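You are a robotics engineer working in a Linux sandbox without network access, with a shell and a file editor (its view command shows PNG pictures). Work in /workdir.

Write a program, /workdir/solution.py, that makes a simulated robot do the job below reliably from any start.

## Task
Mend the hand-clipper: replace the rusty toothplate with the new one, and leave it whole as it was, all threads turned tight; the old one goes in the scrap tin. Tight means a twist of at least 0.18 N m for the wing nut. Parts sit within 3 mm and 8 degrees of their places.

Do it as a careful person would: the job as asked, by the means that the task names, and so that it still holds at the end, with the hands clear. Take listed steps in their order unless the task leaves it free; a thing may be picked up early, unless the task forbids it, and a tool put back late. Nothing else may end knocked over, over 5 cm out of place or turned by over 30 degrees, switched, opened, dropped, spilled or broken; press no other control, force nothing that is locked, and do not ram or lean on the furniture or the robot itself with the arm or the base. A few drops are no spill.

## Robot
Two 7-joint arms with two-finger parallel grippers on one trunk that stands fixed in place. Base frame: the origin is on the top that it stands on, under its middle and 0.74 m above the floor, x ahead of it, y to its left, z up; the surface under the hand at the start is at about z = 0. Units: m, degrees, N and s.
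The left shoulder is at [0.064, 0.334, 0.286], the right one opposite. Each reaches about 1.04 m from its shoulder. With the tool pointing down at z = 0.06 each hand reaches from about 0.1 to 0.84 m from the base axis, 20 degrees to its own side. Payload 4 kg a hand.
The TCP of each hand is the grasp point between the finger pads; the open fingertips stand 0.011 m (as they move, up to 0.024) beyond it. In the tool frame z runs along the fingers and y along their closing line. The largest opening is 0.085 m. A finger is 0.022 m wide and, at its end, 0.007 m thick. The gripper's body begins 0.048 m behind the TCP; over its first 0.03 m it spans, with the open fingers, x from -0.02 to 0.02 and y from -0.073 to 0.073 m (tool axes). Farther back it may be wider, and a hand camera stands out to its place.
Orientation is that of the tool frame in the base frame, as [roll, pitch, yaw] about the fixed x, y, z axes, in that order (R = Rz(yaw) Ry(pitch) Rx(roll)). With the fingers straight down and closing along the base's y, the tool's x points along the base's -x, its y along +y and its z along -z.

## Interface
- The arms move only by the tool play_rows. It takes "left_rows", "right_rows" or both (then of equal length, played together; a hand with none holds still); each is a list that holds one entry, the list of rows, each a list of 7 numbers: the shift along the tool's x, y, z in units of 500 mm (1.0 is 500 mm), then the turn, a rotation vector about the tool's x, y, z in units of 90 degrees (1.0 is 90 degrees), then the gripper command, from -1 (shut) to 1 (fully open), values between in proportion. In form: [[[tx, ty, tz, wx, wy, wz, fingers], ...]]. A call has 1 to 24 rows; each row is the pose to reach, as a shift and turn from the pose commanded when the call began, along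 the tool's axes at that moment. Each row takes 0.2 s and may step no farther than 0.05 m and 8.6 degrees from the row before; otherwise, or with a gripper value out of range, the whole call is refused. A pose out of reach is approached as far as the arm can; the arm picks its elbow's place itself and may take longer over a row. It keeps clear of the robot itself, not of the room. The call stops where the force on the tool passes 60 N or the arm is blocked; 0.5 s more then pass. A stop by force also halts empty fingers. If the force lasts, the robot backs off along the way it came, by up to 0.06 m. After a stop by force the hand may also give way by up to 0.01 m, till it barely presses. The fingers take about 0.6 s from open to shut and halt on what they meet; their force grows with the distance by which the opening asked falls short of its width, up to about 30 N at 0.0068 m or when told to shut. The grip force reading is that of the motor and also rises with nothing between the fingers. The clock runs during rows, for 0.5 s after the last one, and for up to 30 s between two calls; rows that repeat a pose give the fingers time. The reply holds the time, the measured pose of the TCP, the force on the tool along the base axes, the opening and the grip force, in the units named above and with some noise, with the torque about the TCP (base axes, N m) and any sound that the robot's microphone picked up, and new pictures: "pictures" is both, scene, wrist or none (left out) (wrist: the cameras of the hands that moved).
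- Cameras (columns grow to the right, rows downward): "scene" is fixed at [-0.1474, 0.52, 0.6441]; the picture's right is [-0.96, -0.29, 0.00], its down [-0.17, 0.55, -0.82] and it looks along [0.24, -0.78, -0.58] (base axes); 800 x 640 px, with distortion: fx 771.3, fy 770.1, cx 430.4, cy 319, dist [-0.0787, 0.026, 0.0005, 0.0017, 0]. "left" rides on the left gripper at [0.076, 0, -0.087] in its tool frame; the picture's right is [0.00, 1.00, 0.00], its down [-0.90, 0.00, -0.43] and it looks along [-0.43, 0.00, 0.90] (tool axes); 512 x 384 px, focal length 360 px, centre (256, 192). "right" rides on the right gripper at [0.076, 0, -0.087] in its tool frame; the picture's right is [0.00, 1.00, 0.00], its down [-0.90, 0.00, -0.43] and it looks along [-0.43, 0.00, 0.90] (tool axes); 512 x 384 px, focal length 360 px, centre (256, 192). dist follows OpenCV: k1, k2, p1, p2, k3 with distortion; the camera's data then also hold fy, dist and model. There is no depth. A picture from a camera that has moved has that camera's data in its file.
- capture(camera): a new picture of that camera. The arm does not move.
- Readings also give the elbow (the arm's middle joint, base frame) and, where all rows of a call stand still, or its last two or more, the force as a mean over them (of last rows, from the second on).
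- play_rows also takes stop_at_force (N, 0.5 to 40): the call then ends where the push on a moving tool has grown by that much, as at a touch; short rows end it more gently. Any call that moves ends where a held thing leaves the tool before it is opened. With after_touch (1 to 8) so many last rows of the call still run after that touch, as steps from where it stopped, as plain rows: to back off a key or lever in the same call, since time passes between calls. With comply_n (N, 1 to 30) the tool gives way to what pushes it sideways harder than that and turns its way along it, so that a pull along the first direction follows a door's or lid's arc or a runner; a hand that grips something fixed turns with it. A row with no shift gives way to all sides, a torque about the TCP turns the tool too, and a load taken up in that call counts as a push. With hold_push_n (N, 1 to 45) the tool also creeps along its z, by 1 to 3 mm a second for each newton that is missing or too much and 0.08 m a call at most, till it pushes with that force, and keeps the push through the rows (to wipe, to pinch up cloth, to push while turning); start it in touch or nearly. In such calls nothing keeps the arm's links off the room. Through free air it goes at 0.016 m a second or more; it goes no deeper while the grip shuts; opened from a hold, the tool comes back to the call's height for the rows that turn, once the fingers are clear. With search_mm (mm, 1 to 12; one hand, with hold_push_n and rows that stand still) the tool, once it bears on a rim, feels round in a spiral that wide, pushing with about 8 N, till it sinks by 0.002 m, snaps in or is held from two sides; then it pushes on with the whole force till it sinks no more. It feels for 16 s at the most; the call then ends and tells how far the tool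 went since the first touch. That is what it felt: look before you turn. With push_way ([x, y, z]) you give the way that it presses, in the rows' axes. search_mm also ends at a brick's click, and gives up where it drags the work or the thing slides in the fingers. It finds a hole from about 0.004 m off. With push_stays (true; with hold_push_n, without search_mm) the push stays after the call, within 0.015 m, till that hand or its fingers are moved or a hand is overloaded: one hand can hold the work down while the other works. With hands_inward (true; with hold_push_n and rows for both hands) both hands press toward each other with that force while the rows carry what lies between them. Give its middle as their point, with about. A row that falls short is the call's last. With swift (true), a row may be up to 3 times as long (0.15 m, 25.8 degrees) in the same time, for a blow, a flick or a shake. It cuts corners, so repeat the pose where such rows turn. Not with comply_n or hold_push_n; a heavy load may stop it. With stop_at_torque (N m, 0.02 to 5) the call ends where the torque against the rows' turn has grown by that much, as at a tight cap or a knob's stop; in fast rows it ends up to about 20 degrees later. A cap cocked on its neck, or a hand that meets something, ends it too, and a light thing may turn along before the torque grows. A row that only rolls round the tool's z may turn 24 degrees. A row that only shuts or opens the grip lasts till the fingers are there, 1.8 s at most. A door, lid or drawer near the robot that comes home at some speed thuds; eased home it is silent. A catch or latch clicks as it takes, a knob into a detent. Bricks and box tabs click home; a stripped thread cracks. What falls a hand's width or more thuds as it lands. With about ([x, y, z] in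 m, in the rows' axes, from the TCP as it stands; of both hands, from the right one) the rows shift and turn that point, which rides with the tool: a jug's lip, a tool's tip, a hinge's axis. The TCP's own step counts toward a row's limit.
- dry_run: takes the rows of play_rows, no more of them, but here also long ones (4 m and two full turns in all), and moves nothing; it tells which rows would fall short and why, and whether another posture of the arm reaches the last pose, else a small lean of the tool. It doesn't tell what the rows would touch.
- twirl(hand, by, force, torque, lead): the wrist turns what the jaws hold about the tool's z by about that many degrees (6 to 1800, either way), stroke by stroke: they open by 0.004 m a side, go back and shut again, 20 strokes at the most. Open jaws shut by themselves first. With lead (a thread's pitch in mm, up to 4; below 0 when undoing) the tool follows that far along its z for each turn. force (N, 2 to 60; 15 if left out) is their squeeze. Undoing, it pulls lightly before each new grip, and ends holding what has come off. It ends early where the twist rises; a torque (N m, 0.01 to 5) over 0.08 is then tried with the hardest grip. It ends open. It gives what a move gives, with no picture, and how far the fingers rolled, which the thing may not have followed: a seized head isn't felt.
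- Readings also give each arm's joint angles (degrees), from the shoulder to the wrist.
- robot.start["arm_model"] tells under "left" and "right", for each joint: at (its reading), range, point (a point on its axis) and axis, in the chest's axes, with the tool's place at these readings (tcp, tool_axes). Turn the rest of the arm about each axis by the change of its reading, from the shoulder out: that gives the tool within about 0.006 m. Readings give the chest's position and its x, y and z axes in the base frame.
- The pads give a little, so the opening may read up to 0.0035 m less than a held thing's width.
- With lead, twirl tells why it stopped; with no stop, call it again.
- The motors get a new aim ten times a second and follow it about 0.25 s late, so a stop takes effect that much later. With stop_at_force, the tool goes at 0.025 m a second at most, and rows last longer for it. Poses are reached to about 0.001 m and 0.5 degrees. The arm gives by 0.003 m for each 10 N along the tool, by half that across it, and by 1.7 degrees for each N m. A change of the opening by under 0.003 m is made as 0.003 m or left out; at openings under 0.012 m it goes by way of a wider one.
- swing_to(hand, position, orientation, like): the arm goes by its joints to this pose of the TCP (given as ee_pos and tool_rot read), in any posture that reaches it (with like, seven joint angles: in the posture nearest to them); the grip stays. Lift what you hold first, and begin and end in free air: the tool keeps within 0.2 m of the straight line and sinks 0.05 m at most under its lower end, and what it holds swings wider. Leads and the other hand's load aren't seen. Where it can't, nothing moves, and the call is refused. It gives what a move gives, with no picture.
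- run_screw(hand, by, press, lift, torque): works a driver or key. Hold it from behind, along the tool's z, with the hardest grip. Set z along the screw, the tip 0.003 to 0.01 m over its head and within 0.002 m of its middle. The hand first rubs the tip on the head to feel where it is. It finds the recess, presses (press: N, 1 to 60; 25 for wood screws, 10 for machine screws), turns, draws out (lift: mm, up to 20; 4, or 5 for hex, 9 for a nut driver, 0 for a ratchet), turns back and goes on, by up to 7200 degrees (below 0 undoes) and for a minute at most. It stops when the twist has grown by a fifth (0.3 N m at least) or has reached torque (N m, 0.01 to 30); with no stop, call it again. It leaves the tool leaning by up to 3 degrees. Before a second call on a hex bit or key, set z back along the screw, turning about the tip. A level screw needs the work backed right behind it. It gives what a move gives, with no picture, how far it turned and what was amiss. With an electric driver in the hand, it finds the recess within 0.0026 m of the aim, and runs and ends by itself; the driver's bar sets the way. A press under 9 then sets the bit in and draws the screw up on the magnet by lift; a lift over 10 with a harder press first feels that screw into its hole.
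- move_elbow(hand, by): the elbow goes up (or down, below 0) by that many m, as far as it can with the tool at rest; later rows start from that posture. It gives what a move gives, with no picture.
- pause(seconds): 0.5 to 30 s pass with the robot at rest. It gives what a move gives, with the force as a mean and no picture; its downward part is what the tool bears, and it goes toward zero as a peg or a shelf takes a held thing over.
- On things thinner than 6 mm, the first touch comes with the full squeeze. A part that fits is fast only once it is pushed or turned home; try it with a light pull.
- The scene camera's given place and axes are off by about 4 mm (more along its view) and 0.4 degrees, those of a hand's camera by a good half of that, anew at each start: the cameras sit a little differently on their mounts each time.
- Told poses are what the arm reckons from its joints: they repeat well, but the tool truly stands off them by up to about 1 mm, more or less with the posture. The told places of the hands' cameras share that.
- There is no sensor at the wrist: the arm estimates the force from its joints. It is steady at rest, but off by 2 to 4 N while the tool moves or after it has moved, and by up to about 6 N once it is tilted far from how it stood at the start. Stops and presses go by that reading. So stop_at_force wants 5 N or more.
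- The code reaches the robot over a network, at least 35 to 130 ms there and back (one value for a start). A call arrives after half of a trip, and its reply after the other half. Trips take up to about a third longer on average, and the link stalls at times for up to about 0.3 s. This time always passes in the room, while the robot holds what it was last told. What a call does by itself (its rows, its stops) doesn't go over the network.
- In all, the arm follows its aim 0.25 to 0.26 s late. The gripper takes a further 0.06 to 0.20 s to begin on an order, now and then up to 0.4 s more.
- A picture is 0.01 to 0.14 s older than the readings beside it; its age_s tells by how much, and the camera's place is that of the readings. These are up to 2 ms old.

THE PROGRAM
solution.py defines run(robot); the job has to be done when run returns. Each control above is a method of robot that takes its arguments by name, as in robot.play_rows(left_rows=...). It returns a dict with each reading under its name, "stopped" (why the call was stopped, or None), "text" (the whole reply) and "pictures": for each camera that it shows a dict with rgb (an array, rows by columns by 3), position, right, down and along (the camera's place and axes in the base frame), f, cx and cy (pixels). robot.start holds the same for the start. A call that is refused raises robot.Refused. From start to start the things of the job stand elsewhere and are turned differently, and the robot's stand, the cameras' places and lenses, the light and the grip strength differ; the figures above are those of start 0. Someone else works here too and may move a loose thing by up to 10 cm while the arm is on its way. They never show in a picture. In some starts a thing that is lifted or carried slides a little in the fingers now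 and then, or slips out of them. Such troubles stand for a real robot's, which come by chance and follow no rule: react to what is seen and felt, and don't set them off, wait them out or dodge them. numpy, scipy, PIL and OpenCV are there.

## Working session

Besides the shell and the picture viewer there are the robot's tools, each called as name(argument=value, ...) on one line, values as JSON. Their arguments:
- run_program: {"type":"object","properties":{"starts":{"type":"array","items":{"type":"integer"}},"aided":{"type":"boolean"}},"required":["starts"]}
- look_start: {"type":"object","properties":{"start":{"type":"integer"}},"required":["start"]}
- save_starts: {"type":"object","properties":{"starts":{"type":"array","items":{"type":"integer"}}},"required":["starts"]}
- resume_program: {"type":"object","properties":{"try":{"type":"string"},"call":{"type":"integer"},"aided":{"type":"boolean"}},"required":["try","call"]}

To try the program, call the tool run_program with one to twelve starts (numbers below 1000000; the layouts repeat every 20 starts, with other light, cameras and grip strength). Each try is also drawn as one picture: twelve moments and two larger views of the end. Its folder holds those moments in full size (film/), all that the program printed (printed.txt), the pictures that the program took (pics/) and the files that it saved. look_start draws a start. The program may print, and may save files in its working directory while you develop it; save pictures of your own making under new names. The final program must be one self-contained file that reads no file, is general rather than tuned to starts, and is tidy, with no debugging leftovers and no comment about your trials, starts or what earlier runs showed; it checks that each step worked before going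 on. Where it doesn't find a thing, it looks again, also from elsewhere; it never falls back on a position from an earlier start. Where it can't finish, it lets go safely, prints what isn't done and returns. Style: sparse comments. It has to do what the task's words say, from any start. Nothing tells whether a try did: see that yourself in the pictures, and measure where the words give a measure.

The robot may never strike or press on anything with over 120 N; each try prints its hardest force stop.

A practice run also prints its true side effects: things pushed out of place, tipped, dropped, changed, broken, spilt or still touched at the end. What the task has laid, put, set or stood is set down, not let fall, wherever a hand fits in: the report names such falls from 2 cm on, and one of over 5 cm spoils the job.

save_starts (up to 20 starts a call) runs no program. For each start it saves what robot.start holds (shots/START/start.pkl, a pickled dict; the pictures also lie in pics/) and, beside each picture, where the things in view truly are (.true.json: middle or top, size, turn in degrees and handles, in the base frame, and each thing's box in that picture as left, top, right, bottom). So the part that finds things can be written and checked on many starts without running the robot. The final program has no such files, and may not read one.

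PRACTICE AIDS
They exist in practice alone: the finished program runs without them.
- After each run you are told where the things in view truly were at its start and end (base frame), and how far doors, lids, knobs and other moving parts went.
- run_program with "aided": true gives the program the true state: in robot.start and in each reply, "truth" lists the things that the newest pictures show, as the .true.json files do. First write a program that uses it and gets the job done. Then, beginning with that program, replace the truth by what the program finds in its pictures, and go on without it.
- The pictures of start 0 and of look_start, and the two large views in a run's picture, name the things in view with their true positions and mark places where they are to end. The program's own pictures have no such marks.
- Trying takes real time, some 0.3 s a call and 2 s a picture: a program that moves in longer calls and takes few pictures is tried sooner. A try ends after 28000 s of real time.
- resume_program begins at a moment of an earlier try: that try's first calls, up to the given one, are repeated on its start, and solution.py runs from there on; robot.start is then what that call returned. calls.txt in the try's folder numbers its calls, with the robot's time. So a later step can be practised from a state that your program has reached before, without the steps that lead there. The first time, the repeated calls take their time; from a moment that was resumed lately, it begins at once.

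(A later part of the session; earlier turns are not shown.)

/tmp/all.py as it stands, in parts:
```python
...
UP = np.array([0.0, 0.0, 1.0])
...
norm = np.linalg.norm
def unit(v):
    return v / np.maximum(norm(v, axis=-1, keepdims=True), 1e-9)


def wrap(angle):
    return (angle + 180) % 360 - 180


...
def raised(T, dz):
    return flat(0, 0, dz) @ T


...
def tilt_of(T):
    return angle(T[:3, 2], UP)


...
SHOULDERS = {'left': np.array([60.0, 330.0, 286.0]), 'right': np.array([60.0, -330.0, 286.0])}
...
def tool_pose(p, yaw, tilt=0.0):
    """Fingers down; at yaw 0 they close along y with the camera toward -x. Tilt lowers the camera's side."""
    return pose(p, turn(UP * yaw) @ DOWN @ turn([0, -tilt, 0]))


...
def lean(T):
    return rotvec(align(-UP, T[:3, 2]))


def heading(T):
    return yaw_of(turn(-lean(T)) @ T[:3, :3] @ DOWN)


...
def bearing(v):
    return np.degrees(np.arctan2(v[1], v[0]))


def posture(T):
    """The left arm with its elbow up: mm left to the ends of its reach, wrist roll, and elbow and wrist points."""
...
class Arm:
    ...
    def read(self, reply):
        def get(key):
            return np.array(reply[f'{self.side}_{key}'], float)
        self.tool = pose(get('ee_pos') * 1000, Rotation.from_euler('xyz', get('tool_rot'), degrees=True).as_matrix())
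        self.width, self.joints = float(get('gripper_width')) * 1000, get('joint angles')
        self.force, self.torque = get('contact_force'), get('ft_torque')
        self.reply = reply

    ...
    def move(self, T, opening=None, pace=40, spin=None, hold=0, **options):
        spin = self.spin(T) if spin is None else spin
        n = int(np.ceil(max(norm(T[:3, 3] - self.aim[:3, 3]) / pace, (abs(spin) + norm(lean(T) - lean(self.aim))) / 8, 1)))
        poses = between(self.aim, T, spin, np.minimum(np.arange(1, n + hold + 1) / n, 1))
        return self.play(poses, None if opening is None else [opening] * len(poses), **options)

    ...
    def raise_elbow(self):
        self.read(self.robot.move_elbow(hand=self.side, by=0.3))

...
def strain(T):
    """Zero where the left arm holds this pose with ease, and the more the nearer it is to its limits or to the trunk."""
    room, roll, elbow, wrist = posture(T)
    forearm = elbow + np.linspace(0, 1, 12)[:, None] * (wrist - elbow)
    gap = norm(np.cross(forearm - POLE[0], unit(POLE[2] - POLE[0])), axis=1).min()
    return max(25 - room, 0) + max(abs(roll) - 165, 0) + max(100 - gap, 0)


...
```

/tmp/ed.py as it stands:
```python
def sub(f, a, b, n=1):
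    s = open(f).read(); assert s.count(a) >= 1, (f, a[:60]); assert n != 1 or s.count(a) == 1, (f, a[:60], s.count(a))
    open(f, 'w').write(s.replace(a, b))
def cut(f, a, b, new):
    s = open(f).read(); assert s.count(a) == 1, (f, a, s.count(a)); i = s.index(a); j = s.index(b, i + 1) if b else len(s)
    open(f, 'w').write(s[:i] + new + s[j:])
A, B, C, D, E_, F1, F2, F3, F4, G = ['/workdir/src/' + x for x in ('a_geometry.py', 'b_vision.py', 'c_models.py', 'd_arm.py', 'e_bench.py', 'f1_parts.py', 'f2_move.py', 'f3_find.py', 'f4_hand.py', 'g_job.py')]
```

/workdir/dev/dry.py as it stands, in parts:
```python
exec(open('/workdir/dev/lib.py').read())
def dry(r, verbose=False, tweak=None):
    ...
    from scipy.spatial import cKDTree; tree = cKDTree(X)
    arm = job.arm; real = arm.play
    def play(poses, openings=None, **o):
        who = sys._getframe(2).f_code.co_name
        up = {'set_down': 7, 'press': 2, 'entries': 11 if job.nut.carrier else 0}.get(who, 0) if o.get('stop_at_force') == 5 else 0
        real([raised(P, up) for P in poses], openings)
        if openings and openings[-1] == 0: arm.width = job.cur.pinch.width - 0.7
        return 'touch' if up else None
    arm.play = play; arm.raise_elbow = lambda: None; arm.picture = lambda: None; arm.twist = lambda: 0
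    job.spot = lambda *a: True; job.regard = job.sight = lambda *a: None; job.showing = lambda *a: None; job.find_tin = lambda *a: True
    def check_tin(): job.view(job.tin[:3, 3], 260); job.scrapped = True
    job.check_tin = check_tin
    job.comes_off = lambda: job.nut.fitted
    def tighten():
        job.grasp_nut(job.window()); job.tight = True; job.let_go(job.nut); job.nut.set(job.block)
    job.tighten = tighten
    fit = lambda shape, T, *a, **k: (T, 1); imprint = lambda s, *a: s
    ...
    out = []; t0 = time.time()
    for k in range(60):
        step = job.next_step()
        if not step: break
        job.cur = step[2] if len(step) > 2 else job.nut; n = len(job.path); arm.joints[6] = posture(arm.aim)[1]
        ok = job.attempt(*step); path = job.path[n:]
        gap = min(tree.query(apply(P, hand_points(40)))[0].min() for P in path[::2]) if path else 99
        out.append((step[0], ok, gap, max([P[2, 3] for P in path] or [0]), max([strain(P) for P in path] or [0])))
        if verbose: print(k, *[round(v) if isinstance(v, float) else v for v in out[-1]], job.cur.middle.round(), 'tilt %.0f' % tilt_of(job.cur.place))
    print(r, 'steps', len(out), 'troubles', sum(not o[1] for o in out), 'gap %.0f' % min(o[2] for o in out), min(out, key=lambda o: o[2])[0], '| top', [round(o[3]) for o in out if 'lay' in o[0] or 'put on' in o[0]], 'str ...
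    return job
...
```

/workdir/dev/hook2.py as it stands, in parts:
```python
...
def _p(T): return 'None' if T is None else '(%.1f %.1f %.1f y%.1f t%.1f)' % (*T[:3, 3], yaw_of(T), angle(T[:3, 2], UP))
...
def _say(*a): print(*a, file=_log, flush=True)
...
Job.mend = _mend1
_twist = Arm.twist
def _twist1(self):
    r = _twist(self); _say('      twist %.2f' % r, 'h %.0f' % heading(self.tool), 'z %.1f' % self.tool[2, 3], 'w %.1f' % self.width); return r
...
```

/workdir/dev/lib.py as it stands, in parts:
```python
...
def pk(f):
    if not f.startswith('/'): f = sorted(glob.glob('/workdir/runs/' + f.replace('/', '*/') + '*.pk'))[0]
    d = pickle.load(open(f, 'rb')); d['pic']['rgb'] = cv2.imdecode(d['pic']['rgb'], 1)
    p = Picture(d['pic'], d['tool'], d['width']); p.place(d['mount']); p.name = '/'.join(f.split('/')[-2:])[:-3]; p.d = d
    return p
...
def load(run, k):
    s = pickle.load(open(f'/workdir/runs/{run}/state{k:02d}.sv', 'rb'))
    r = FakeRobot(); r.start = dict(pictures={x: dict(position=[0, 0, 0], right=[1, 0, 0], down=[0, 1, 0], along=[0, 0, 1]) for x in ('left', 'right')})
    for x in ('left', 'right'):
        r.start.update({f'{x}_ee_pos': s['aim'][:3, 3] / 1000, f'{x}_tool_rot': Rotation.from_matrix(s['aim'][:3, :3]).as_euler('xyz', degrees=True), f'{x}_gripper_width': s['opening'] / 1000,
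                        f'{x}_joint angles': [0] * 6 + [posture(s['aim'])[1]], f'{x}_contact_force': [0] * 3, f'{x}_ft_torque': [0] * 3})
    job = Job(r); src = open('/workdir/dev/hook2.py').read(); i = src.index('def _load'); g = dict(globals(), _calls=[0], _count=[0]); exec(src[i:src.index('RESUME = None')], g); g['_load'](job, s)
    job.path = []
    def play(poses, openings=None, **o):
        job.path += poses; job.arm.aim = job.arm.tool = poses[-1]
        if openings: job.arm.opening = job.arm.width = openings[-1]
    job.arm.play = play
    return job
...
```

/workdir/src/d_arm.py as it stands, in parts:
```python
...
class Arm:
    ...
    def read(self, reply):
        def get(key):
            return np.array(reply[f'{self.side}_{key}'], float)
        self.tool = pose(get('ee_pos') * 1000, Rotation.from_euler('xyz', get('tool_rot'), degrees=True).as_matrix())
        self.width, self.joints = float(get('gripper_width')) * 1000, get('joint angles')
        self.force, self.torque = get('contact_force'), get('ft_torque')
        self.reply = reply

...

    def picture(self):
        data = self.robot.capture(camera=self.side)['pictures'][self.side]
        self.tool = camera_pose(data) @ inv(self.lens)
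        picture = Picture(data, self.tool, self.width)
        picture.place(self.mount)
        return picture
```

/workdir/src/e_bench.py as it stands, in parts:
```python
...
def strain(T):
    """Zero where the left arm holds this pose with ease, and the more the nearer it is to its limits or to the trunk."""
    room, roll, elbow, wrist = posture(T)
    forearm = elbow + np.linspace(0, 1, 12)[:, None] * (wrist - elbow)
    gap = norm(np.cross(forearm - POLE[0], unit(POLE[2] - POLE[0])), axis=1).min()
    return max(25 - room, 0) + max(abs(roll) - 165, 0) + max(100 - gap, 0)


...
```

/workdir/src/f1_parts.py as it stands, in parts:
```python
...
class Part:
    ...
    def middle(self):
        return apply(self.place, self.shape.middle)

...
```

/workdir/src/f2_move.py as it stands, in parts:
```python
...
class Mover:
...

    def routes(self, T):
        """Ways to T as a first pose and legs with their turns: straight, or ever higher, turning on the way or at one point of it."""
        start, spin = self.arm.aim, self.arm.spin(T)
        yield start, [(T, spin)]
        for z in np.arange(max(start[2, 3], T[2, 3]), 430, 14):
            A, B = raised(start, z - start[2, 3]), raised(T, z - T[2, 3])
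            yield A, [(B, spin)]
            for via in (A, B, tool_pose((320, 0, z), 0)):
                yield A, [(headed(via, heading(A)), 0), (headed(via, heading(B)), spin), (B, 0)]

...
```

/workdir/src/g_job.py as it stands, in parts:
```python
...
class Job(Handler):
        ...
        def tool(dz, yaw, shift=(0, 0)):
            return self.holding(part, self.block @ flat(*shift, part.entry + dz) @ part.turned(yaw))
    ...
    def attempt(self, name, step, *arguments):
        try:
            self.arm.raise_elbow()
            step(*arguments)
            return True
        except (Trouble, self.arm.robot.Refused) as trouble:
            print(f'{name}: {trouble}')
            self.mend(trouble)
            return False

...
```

```bash
cd /workdir; cut -c1-220 runs/023_start23/log.txt; grep -o "left joints allow[^]]*]" runs/023_start23/calls.txt | head -3; head -c 1500 runs/023_start23/calls.txt
```

```text
=== DROP cover (10, -12) 84 0 0 0
   t335 spot #37 head cover (404.1 -211.6 -40.0 y-0.1 t0.0) w85.3 True  score 0.76
   t347 pick #38 head cover (405.2 -211.4 -28.5 y-0.1 t0.1) w42.8 None  score 0.56
      play {'stop_at_force': 6} None at [ 300.2 -226.   116.4] goal [ 300.34 -225.97  116.94] F [-0.7 -0.3  0.4] tq [ 0.08 -0.03  0.09] q7 -147.7 []
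   TROUBLE Slipped('test') call 223 at (300.3 -226.0 116.7 y-90.2 t179.9) 
      play {'stop_at_force': 20} None at [ 300.2 -226.   134.8] goal [ 300.34 -225.97  135.  ] F [-1.9  0.4 -1.3] tq [-0.04 -0.14  0.08] q7 -148.0 []
   truth [('head cover', [0.294, -0.23, 0.06], 5.0, 63, [0.035, 0.085])]
13 find the head cover | call 226 t 355 cpu 1
      discern #43 head cover [ 300.34 -227.39   20.  ] 130 score 0.64 cpu 49 [ 294.46 -230.41   59.74] yaw 2 tilt 64 ([0.294, -0.23, 0.06], 5.0, 63, [0.035, 0.085])
   t365 recover #43 head cover (248.8 -228.4 37.1 y1.9 t63.6) w85.3 None   fitted False astray True
14 pick up the head cover | call 235 t 365 cpu 51
   t396 choose_grip #43 head cover (248.8 -228.4 37.1 y1.9 t63.6) w85.3 (297.5 -231.0 75.9 y117.4 t175.8)   pinch 56.9 lean [2.16 3.6  0.  ]
   t399 spot #44 head cover (248.6 -228.6 37.1 y2.1 t63.6) w85.3 True  score 0.68
   t399 choose_grip #44 head cover (248.6 -228.6 37.1 y2.1 t63.6) w85.3 (297.4 -230.9 75.9 y117.6 t175.8)   pinch 56.9 lean [2.15 3.61 0.  ]
   t410 pick #45 head cover (248.9 -228.7 62.2 y1.6 t63.5) w57.3 None  score 0.69
15 lay the head cover aside | call 247 t 410 cpu 52
   t411 parking #45 head cover (248.8 -228.4 61.6 y1.7 t63.6) w57.3 (417.5 -188.0 -40.0 y-89.3 t0.0)  
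      regard #46 head cover still 0.77 slid 0.77 d [-0.16 -0.03  0.24] [ 0.01  0.26 -0.04]  true-est [-0.8  0.4 -0.3] tilt 1
      play {'stop_at_force': 5} touch at [ 416.4 -175.    21.2] goal [ 415.99 -174.28   13.24] F [-0.4  0.2 -0.2] tq [-0.07  0.01  0.08] q7 54.1 []
   t424 set_down #46 head cover (417.5 -188.0 -40.0 y-89.3 t0.0) w72.5 None  
   t424 spot #47 head cover (417.8 -188.7 -40.0 y-89.6 t0.0) w72.5 True  score 0.69
=== RESULT cover True
=== DROP nut (53, -40) 75 0 0 0
   t436 spot #48 wing nut (282.4 -114.9 -70.0 y-21.2 t0.0) w85.3 True  score 0.62
   t442 pick #49 wing nut (283.3 -114.9 -58.5 y-20.6 t0.2) w14.0 None  score 0.58
      play {} short at [ 296.3 -146.5  131.8] goal [ 343.32 -255.44  131.92] F [-0.2  0.3 -1.2] tq [-0.06  0.11  0.08] q7 -175.1 []
=== FAILED Trouble('the arm did not get where it was sent')
16 lay the wing nut aside | call 269 t 445 cpu 53
   t446 parking #49 wing nut (296.3 -146.4 34.9 y-16.1 t0.1) w14.0 (284.0 -104.0 -70.0 y-16.1 t0.0)  
      play {} short at [ 291.5 -132.4  106.6] goal [ 283.98 -103.97   56.92] F [ 0.4 -0.1  0.5] tq [0.07 0.04 0.02] q7 -172.5 []
   TROUBLE Trouble('the arm did not get where it was sent') call 271 at (291.5 -132.4 106.6 y-69.7 t179.8) "solution.py", line 820, in go
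      play {'stop_at_force': 20} None at [ 291.3 -132.9  135.1] goal [ 291.5 -132.4  135. ] F [-0.6 -0.3 -1.2] tq [ 0.16 -0.03  0.08] q7 -173.1 []
17 lay the wing nut aside | call 272 t 449 cpu 54
   t451 parking #49 wing nut (292.1 -132.5 38.4 y-16.1 t0.1) w14.0 (284.0 -104.0 -70.0 y-16.0 t0.0)  
      regard #50 wing nut still 0.61 slid 0.62 d [-0.41  0.01  0.65] [0.07 0.04 0.02]  true-est [ 0.7 -0.4  0.5] tilt 0
      play {'stop_at_force': 5} touch at [ 284.3 -104.7   26.8] goal [ 283.98 -103.97   19.92] F [-0.5  0.9  0.4] tq [-0.06  0.09  0.05] q7 -169.9 []
   t458 set_down #50 wing nut (284.0 -104.0 -70.0 y-16.0 t0.0) w44.7 None  
   t458 spot #51 wing nut (283.9 -104.9 -70.0 y-16.5 t0.0) w44.7 True  score 0.64
=== DROP washer (24, -20) 60 0 0 0
      play {} short at [ 265.8 -124.4   58.7] goal [ 186.85 -212.42   70.87] F [ 0.6  1.  -1.2] tq [-0.04  0.35  0.06] q7 -175.4 []
   TROUBLE Trouble('the arm did not get where it was sent') call 282 at (265.8 -124.4 58.7 y160.9 t179.7) "solution.py", line 820, in go
      play {'stop_at_force': 20} short at [ 265.9 -124.    62.2] goal [ 265.8 -124.4  118.7] F [ 0.2  0.7 -1.3] tq [0.01 0.26 0.  ] q7 -175.5 []
=== DROP new (-54, -45) 70 0 0 0
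   t465 spot #52 new toothplate (345.4 -99.0 -35.0 y-127.5 t0.0) w84.8 True  score 0.63
   t472 pick #53 new toothplate (346.3 -99.4 -23.2 y-127.3 t0.2) w12.0 None  score 0.50
      play {} short at [ 335.3 -137.8  129.9] goal [ 236.2  -263.83  130.17] F [-0.5  0.6 -1.8] tq [-0.07  0.13 -0.02] q7 -175.5 []
=== FAILED Trouble('the arm did not get where it was sent')
18 put on the new toothplate | call 295 t 475 cpu 55
   t477 parking #53 new toothplate (317.5 -133.8 65.0 y-104.0 t0.2) w12.0 (335.3 -98.9 -35.0 y-103.9 t0.0)  
      regard #54 new toothplate still 0.57 slid 0.57 d [-0.15  0.02  0.3 ] [-0.09  0.54  0.02]  true-est [ 0.9 -0.2  0.8] tilt 0
      play {'stop_at_force': 5} touch at [ 352.8 -103.8   30.3] goal [ 352.61 -103.03   23.17] F [-0.6  0.3 -0.6] tq [0.03 0.06 0.07] q7 -168.1 []
   t483 set_down #54 new toothplate (335.3 -98.9 -35.0 y-103.9 t0.0) w24.0 None  
   t483 spot #55 new toothplate (335.5 -99.6 -35.0 y-104.0 t0.0) w24.0 True  score 0.60
=== DROP lever (45, -70) 70 0 20 0
      play {} short at [ 338.8 -105.4   60.6] goal [ 149.36 -144.63   71.04] F [-0.6 -0.1  0.5] tq [0.01 0.09 0.11] q7 -175.1 []
   TROUBLE Trouble('the arm did not get where it was sent') call 305 at (338.8 -105.4 60.6 y0.0 t180.0) "solution.py", line 820, in go
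      play {'stop_at_force': 20} None at [ 338.2 -105.4  120.8] goal [ 338.8 -105.4  120.6] F [ 0.1  0.8 -0.6] tq [-0.04  0.18 -0.04] q7 -175.1 []
=== DROP handle (-8, -50) 86 0 10 0
      play {} short at [ 338.6 -104.9  120.4] goal [421.9  -39.15  71.14] F [-0.5  0.1 -0.1] tq [0.07 0.03 0.02] q7 -175.1 []
   TROUBLE Trouble('the arm did not get where it was sent') call 309 at (338.6 -104.9 120.4 y172.2 t179.9) "solution.py", line 820, in go
      play {'stop_at_force': 20} None at [ 338.9 -104.7  135.1] goal [ 338.6 -104.9  135. ] F [-0.4  0.3 -1.3] tq [-0.09  0.06  0.03] q7 -175.1 []
1 0.9 s move_elbow
2 1.9 s play_rows
3 3.5 s play_rows
4 6.5 s play_rows
5 7.4 s move_elbow
6 8.2 s play_rows
7 9.8 s play_rows
8 10.7 s move_elbow
9 10.8 s capture
10 13.4 s play_rows
11 14.3 s move_elbow
12 14.4 s capture
13 19.3 s play_rows
14 20.3 s move_elbow
15 20.4 s capture
16 22.7 s play_rows
17 23.6 s move_elbow
18 23.8 s capture
19 25.4 s play_rows
20 26.3 s move_elbow
21 26.4 s capture
22 28.0 s play_rows
23 28.9 s move_elbow
24 29.0 s capture
25 32.6 s play_rows
26 33.5 s move_elbow
27 33.6 s capture
28 46.9 s play_rows
29 47.0 s capture
30 50.2 s play_rows
31 50.3 s capture
32 55.6 s play_rows
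33 55.7 s capture
34 58.5 s play_rows
35 58.5 s capture
36 64.6 s move_elbow
37 69.4 s play_rows
38 69.5 s capture
39 71.4 s play_rows
40 74.4 s play_rows
41 76.0 s play_rows
42 77.6 s play_rows
43 78.7 s play_rows
44 79.9 s play_rows
45 83.9 s play_rows
46 89.7 s play_rows
47 92.8 s play_rows
48 97.7 s play_rows
49 100.8 s play_rows
50 105.8 s play_rows
51 109.0 s play_rows
52 113.9 s play_rows
53 117.0 s play_rows
54 121.8 s play_rows
55 125.0 s play_rows
56 126.0 s play_rows
57 126.9 s play_rows
58 131.8 s play_rows
59 134.9 s play_rows
60 135.9 s play_rows
61 136.8 s play_rows
62 142.0 s play_rows
63 145.2 s play_rows
64 146.2 s play_rows
65 147.0 s play_rows
66 151.8 s play_rows
67 155.0 s play_rows
68 156.0 s play_rows
69 156.8 s play_rows
70 161.7 s play_rows
71 164.9 s play_rows
72 165.9 s play_rows
73 167.4 s play_rows
74 173.1 s play_rows
75 176.2 s play_rows
76 
```

View /workdir/runs/023_start23/film.png

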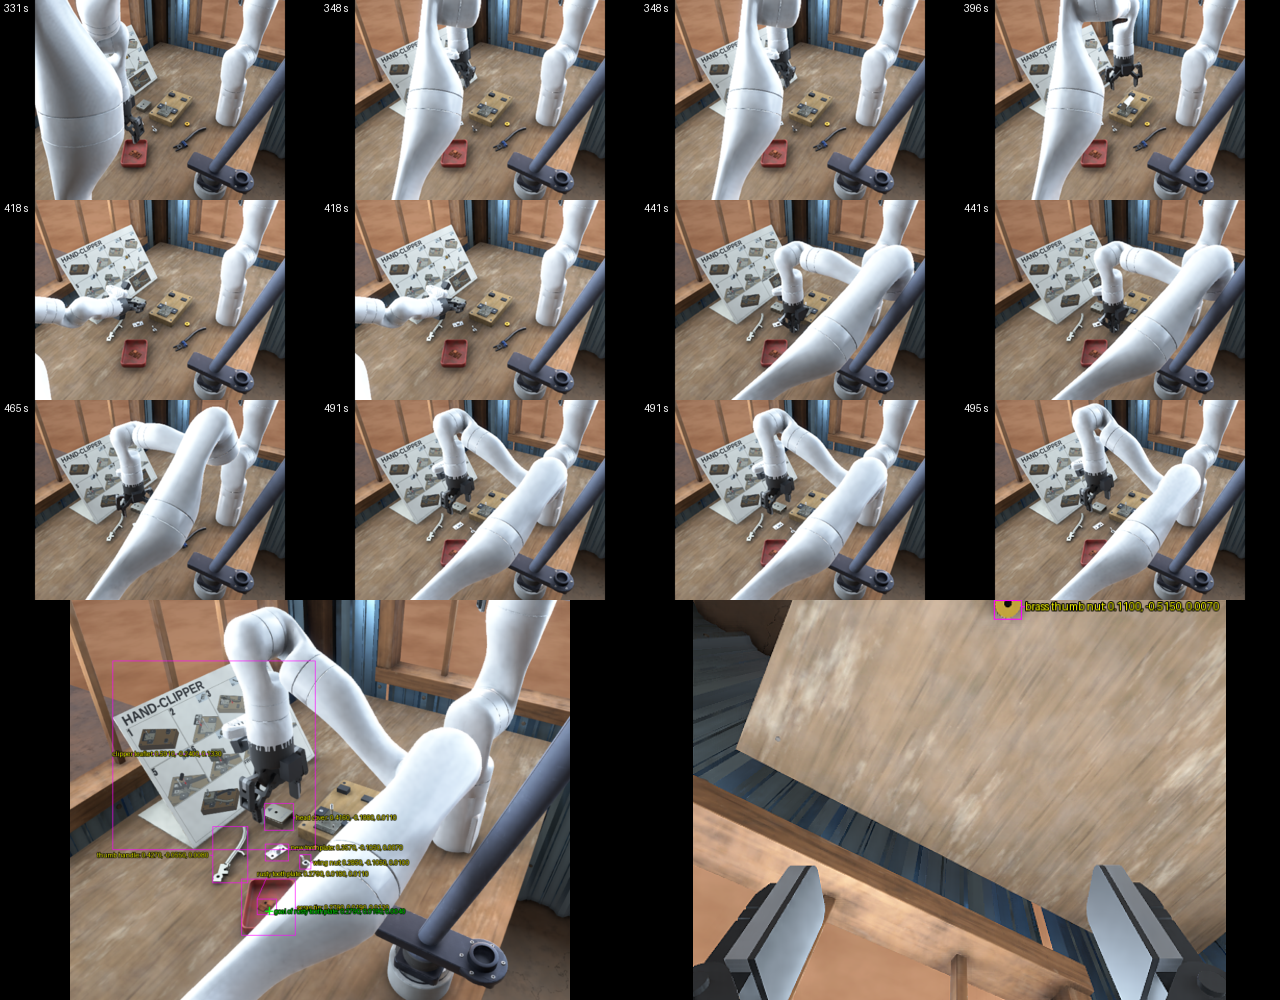

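```bash
cd /workdir; cat > /tmp/e.py <<'EOF'
exec(open('/tmp/ed.py').read())
sub(D, "        self.force, self.torque = get('contact_force'), get('ft_torque')\n", "        self.force, self.torque, self.elbow = get('contact_force'), get('ft_torque'), get('elbow') * 1000\n")
sub(D, """    def picture(self):""", '''    def askew(self):
        """Whether the arm has left the posture that the plans reckon with."""
        _, roll, elbow, _ = posture(self.tool)
        return norm(self.elbow - elbow) > 140 or abs(wrap(self.joints[6] - roll)) > 70

    def swing(self, T):
        _, roll, _, wrist = posture(T)
        like = [float(a) for a in (-bearing(wrist - SHOULDERS['left']), 20, 0, 60, 0, 100, roll)]
        orientation = Rotation.from_matrix(T[:3, :3]).as_euler('xyz', degrees=True).tolist()
        self.read(self.robot.swing_to(hand=self.side, position=(T[:3, 3] / 1000).tolist(), orientation=orientation, like=like))
        self.aim = T

    def picture(self):''')
sub(E_, '''    """Zero where the left arm holds this pose with ease, and the more the nearer it is to its limits or to the trunk."""''', '''    """Zero where the left arm holds this pose with ease; more near its limits, near the trunk or with a straight wrist."""''')
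sub(E_, "    return max(25 - room, 0) + max(abs(roll) - 165, 0) + max(100 - gap, 0)\n", """    bend = np.cross(unit(wrist - elbow), T[:3, 2]) @ unit(np.cross(UP, wrist - SHOULDERS['left']))
    return max(25 - room, 0) + max(abs(roll) - 165, 0) + max(100 - gap, 0) + 60 * max(0.3 - bend, 0) * (T[2, 2] > -0.94)
""")
sub(F2, "    def routes(self, T):", '''    def limber(self):
        """Brings the elbow up, and the whole arm back to its usual posture if need be."""
        arm = self.arm
        arm.raise_elbow()
        if arm.askew():
            for z in (200, 300, 400):
                arm.move(raised(arm.aim, max(z - arm.aim[2, 3], 0)))
                arm.raise_elbow()
            if arm.askew() and arm.aim[2, 3] > 150:
                arm.swing(tool_pose((350, 50, 430), 60))

    def routes(self, T):''')
sub(G, "            self.arm.raise_elbow()\n            step(*arguments)", "            self.limber()\n            step(*arguments)")
H = '/workdir/dev/hook2.py'
sub(H, "_twist = Arm.twist\n", """_askew = Arm.askew
def _askew1(self):
    r = _askew(self); _, roll, elbow, _ = posture(self.tool); d = norm(self.elbow - elbow), wrap(self.joints[6] - roll)
    if r or d[0] > 60 or abs(d[1]) > 25: _say('      askew', r, 'elbow off %.0f roll off %.0f' % d, self.joints, _p(self.tool))
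    return r
Arm.askew = _askew1
_twist = Arm.twist
""")
sub('/workdir/dev/lib.py', "f'{x}_contact_force': [0] * 3,", "f'{x}_contact_force': [0] * 3, f'{x}_elbow': [0] * 3,")
sub('/workdir/dev/dry.py', "arm.raise_elbow = lambda: None;", "job.limber = arm.raise_elbow = lambda: None;")
sub('/workdir/dev/dry.py', "job.cur.middle.round(), 'tilt %.0f' % tilt_of(job.cur.place))", "job.cur.middle.round(), 'tilt %.0f' % tilt_of(job.cur.place), 'lean', lean(arm.aim).round(), 'h %.0f' % heading(arm.aim))")
EOF
python /tmp/e.py; for r in 021_start22 021_start29 021_start30 020_start20 021_start39; do python dev/dry.py $r | grep "new tooth\|steps"; done; grep "pick #" runs/021_start22/log.txt | head -12 | cut -c1-150; python - <<'EOF'
exec(open('/workdir/dev/lib.py').read())
for r in ('021_start22','021_start29','021_start30'):
  for f in sorted(glob.glob(f'/workdir/runs/{r}/*pick-f.pk'))[:8]:
    p = pk(f)
    if norm(lean(p.tool)) > 2: print(p.name, p.tool[:3, 3], lean(p.tool), round(heading(p.tool)), 'strain %.0f' % strain(p.tool))
EOF
```

```text
12 pick up the new toothplate True 122 134 35 [ 59. 218.  19.] tilt 0 lean [21. -6.  0.] h 74
13 lay the new toothplate aside True 165 62 49 [332. 316.   7.] tilt 0 lean [21.  5.  0.] h 104
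14 pick up the new toothplate True 213 75 0 [332. 316.  19.] tilt 0 lean [0. 0. 0.] h 104
15 put on the new toothplate True 63 127 3 [140. -44.  42.] tilt 0 lean [ 0. -0.  0.] h -90
021_start22 steps 28 troubles 0 gap 21 lay the wing nut aside | top [125, 122, 195, 206, 178, 62, 127, 174, 202, 122, 138, 130] strain 49 cpu 11
12 pick up the new toothplate True 162 146 0 [ 73. -58.  19.] tilt 0 lean [ 8. 31.  0.] h -14
13 lay the new toothplate aside True 257 160 0 [ 200. -308.    7.] tilt 0 lean [-9. 31.  0.] h 16
14 pick up the new toothplate True 311 75 0 [ 200. -308.   19.] tilt 0 lean [0. 0. 0.] h -164
15 put on the new toothplate True 155 127 0 [237. -38.  42.] tilt 0 lean [ 0. -0.  0.] h 135
021_start29 steps 28 troubles 0 gap 40 pick up the head cover | top [124, 122, 125, 122, 122, 160, 127, 118, 118, 122, 138, 130] strain 14 cpu 13
12 pick up the new toothplate True 188 144 33 [ 49. 159.  19.] tilt 0 lean [11. -5.  0.] h -114
13 lay the new toothplate aside True 88 76 23 [296. 196.   7.] tilt 0 lean [11. -5.  0.] h -114
14 pick up the new toothplate True 94 75 0 [296. 196.  19.] tilt 0 lean [0. 0. 0.] h -114
15 put on the new toothplate True 107 127 1 [140.   7.  42.] tilt 0 lean [ 0. -0.  0.] h -90
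021_start30 steps 28 troubles 0 gap 49 lay the wing nut aside | top [124, 122, 125, 122, 122, 76, 127, 118, 118, 122, 138, 130] strain 33 cpu 18
12 pick up the new toothplate True 238 148 0 [  13. -177.   19.] tilt 0 lean [ 0. -0.  0.] h -64
13 put on the new toothplate True 148 127 4 [ 191. -144.   42.] tilt 0 lean [ 0. -0.  0.] h -90
020_start20 steps 26 troubles 0 gap 49 lay the washer aside | top [125, 122, 125, 122, 122, 127, 118, 118, 122, 138, 130] strain 13 cpu 24
12 pick up the new toothplate True 81 148 0 [128. -14.  19.] tilt 0 lean [ 6. 10.  0.] h 148
13 lay the new toothplate aside True 78 62 0 [140.  16.   7.] tilt 0 lean [ 6. 10.  0.] h 148
14 pick up the new toothplate True 103 75 0 [140.  16.  19.] tilt 0 lean [0. 0. 0.] h 148
15 put on the new toothplate True 122 127 0 [140. -93.  42.] tilt 0 lean [ 0. -0.  0.] h 90
021_start39 steps 28 troubles 0 gap 30 lay the washer aside | top [125, 122, 125, 122, 122, 62, 127, 118, 118, 122, 138, 130] strain 14 cpu 23
   t232 pick #17 washer (140.4 -64.5 19.9 y0.4 t0.2) w19.9 None  score 0.63
   t257 pick #21 head cover (140.9 -65.5 24.5 y-0.1 t0.1) w42.8 None  score 0.75
   t286 pick #25 finger lever (140.6 -64.9 40.3 y-0.1 t0.1) w9.7 None  score 0.57
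   t327 pick #29 thumb handle (139.9 -65.0 46.6 y-0.4 t0.1) w9.7 None  score 0.61
   t361 pick #33 rusty toothplate (140.2 -65.1 10.0 y-1.7 t0.2) w12.0 None  score 0.48
   t390 pick #38 new toothplate (65.9 238.4 -23.7 y164.4 t0.1) w12.0 None  score 0.64
   t414 pick #42 new toothplate (289.9 227.8 -23.6 y164.3 t0.2) w12.0 None  score 0.64
   t455 pick #47 thumb handle (493.2 -110.2 -22.9 y-0.3 t0.2) w9.7 None  score 0.69
   t502 pick #52 finger lever (415.5 61.1 -29.5 y-0.7 t0.1) w9.7 None  score 0.65
   t540 pick #57 head cover (295.3 79.6 -28.4 y-0.3 t0.1) w42.8 None  score 0.74
   t575 pick #62 washer (139.6 27.3 -49.9 y29.0 t0.1) w19.9 None  score 0.79
   t610 pick #67 wing nut (213.0 39.3 -58.4 y-21.0 t0.0) w14.1 None  score 0.61
021_start22/038_pick-f [ 58.45 211.93  32.38] [21.18 -5.87  0.  ] 74 strain 36
021_start29/038_pick-f [ 88.97 -63.08  31.47] [ 8.28 30.82  0.  ] -15 strain 0
021_start29/042_pick-f [128.4  -71.03  32.44] [ 5.47 21.45  0.  ] -14 strain 0
021_start29/046_pick-f [127.73 -71.22  32.35] [ 5.59 21.4   0.  ] -15 strain 0
021_start30/040_pick-f [ 96.1  191.21  31.84] [20.87 -6.84  0.  ] 72 strain 19
```

```bash
cd /workdir; STOP=13 dev/build.sh runs/021_start23/state13.sv /tmp/x.py
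```

```text
resume at call 205
```

resume_program(try="021_start23", call=205, aided=true)

```text
start 23: the program ran to its end; ended at 2423 s after 1388 calls; force stops 0; side effects: none; picture: runs/024_start23/film.png
truly, at the start (base frame, m): new toothplate middle [0.363, -0.113, 0.007], turned -128.0 degrees; thumb handle middle [0.272, -0.279, 0.044], turned 0.0 degrees; finger lever middle [0.303, -0.274, 0.047], turned 0.0 degrees; head cover middle [0.29, -0.216, 0.051], turned 0.0 degrees; brass washer middle [0.29, -0.215, 0.066], turned 0.0 degrees; wing nut middle [0.29, -0.215, 0.079], turned 0.0 degrees; rusty toothplate middle [0.29, -0.193, 0.042], turned 0.0 degrees; scrap tin top [0.279, 0.019, 0.004], turned 121.0 degrees; clipper leaflet middle [0.591, -0.24, 0.133], turned -94.0 degrees; scrap tin middle [0.279, 0.019, 0.012], turned 121.0 degrees
truly, at the end (base frame, m): thumb handle middle [0.192, -0.306, 0.008], turned 28.0 degrees; finger lever middle [0.306, -0.116, 0.005], turned 73.0 degrees; coil spring middle [0.42, -0.388, 0.006], turned 122.0 degrees; head cover middle [0.403, 0.123, 0.011], turned 157.0 degrees; rusty toothplate middle [0.279, 0.018, 0.011], turned 0.0 degrees; scrap tin top [0.279, 0.019, 0.004], turned 121.0 degrees; scrap tin middle [0.279, 0.019, 0.012], turned 121.0 degrees; brass thumb nut middle [0.11, -0.515, 0.007], turned -89.0 degrees; clipper leaflet middle [0.591, -0.24, 0.133], turned -94.0 degrees
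 shoulder); short by 0.03 m and 0.0 degrees)']
find the spring: the spring is not to be seen
    short [ 350.5 -369.3  272. ] t 1625.5 ['left hand out of reach, approached as far as the arm can: row 5 (row 5: joint 4 at its end (1 is at the shoulder); short by 0.029 m and 0.0 degrees)']
find the spring: the spring is not to be seen
    short [ 351.7 -369.   272.2] t 1702.2 ['left hand out of reach, approached as far as the arm can: row 5 (row 5: joint 4 at its end (1 is at the shoulder); short by 0.029 m and 0.0 degrees)']
find the spring: the spring is not to be seen
    short [ 351.7 -369.   272.2] t 1781.8 ['left hand out of reach, approached as far as the arm can: row 5 (row 5: joint 4 at its end (1 is at the shoulder); short by 0.029 m and 0.0 degrees)']
find the spring: the spring is not to be seen
    short [ 351.  -369.1  272.7] t 1864.3 ['left hand out of reach, approached as far as the arm can: row 5 (row 5: joint 4 at its end (1 is at the shoulder); short by 0.029 m and 0.0 degrees)']
find the spring: the spring is not to be seen
    short [ 351.4 -368.5  272.3] t 1946.6 ['left hand out of reach, approached as far as the arm can: row 5 (row 5: joint 4 at its end (1 is at the shoulder); short by 0.03 m and 0.0 degrees)']
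find the spring: the spring is not to be seen
    short [ 350.9 -369.7  272.3] t 2028.3 ['left hand out of reach, approached as far as the arm can: row 5 (row 5: joint 4 at its end (1 is at the shoulder); short by 0.03 m and 0.0 degrees)']
find the spring: the spring is not to be seen
    short [ 351.7 -368.8  271.4] t 2110.9 ['left hand out of reach, approached as far as the arm can: row 5 (row 5: joint 4 at its end (1 is at the shoulder); short by 0.029 m and 0.0 degrees)']
find the spring: the spring is not to be seen
    short [ 351.3 -368.9  273. ] t 2191.6 ['left hand out of reach, approached as far as the arm can: row 5 (row 5: joint 4 at its end (1 is at the shoulder); short by 0.029 m and 0.0 degrees)']
find the spring: the spring is not to be seen
    short [ 351.2 -368.8  271.9] t 2276.1 ['left hand out of reach, approached as far as the arm can: row 5 (row 5: joint 4 at its end (1 is at the shoulder); short by 0.029 m and 0.0 degrees)']
find the spring: the spring is not to be seen
    short [ 351.2 -369.5  272.3] t 2358.2 ['left hand out of reach, approached as far as the arm can: row 5 (row 5: joint 4 at its end (1 is at the shoulder); short by 0.03 m and 0.0 degrees)']
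find the spring: the spring is not to be seen
```

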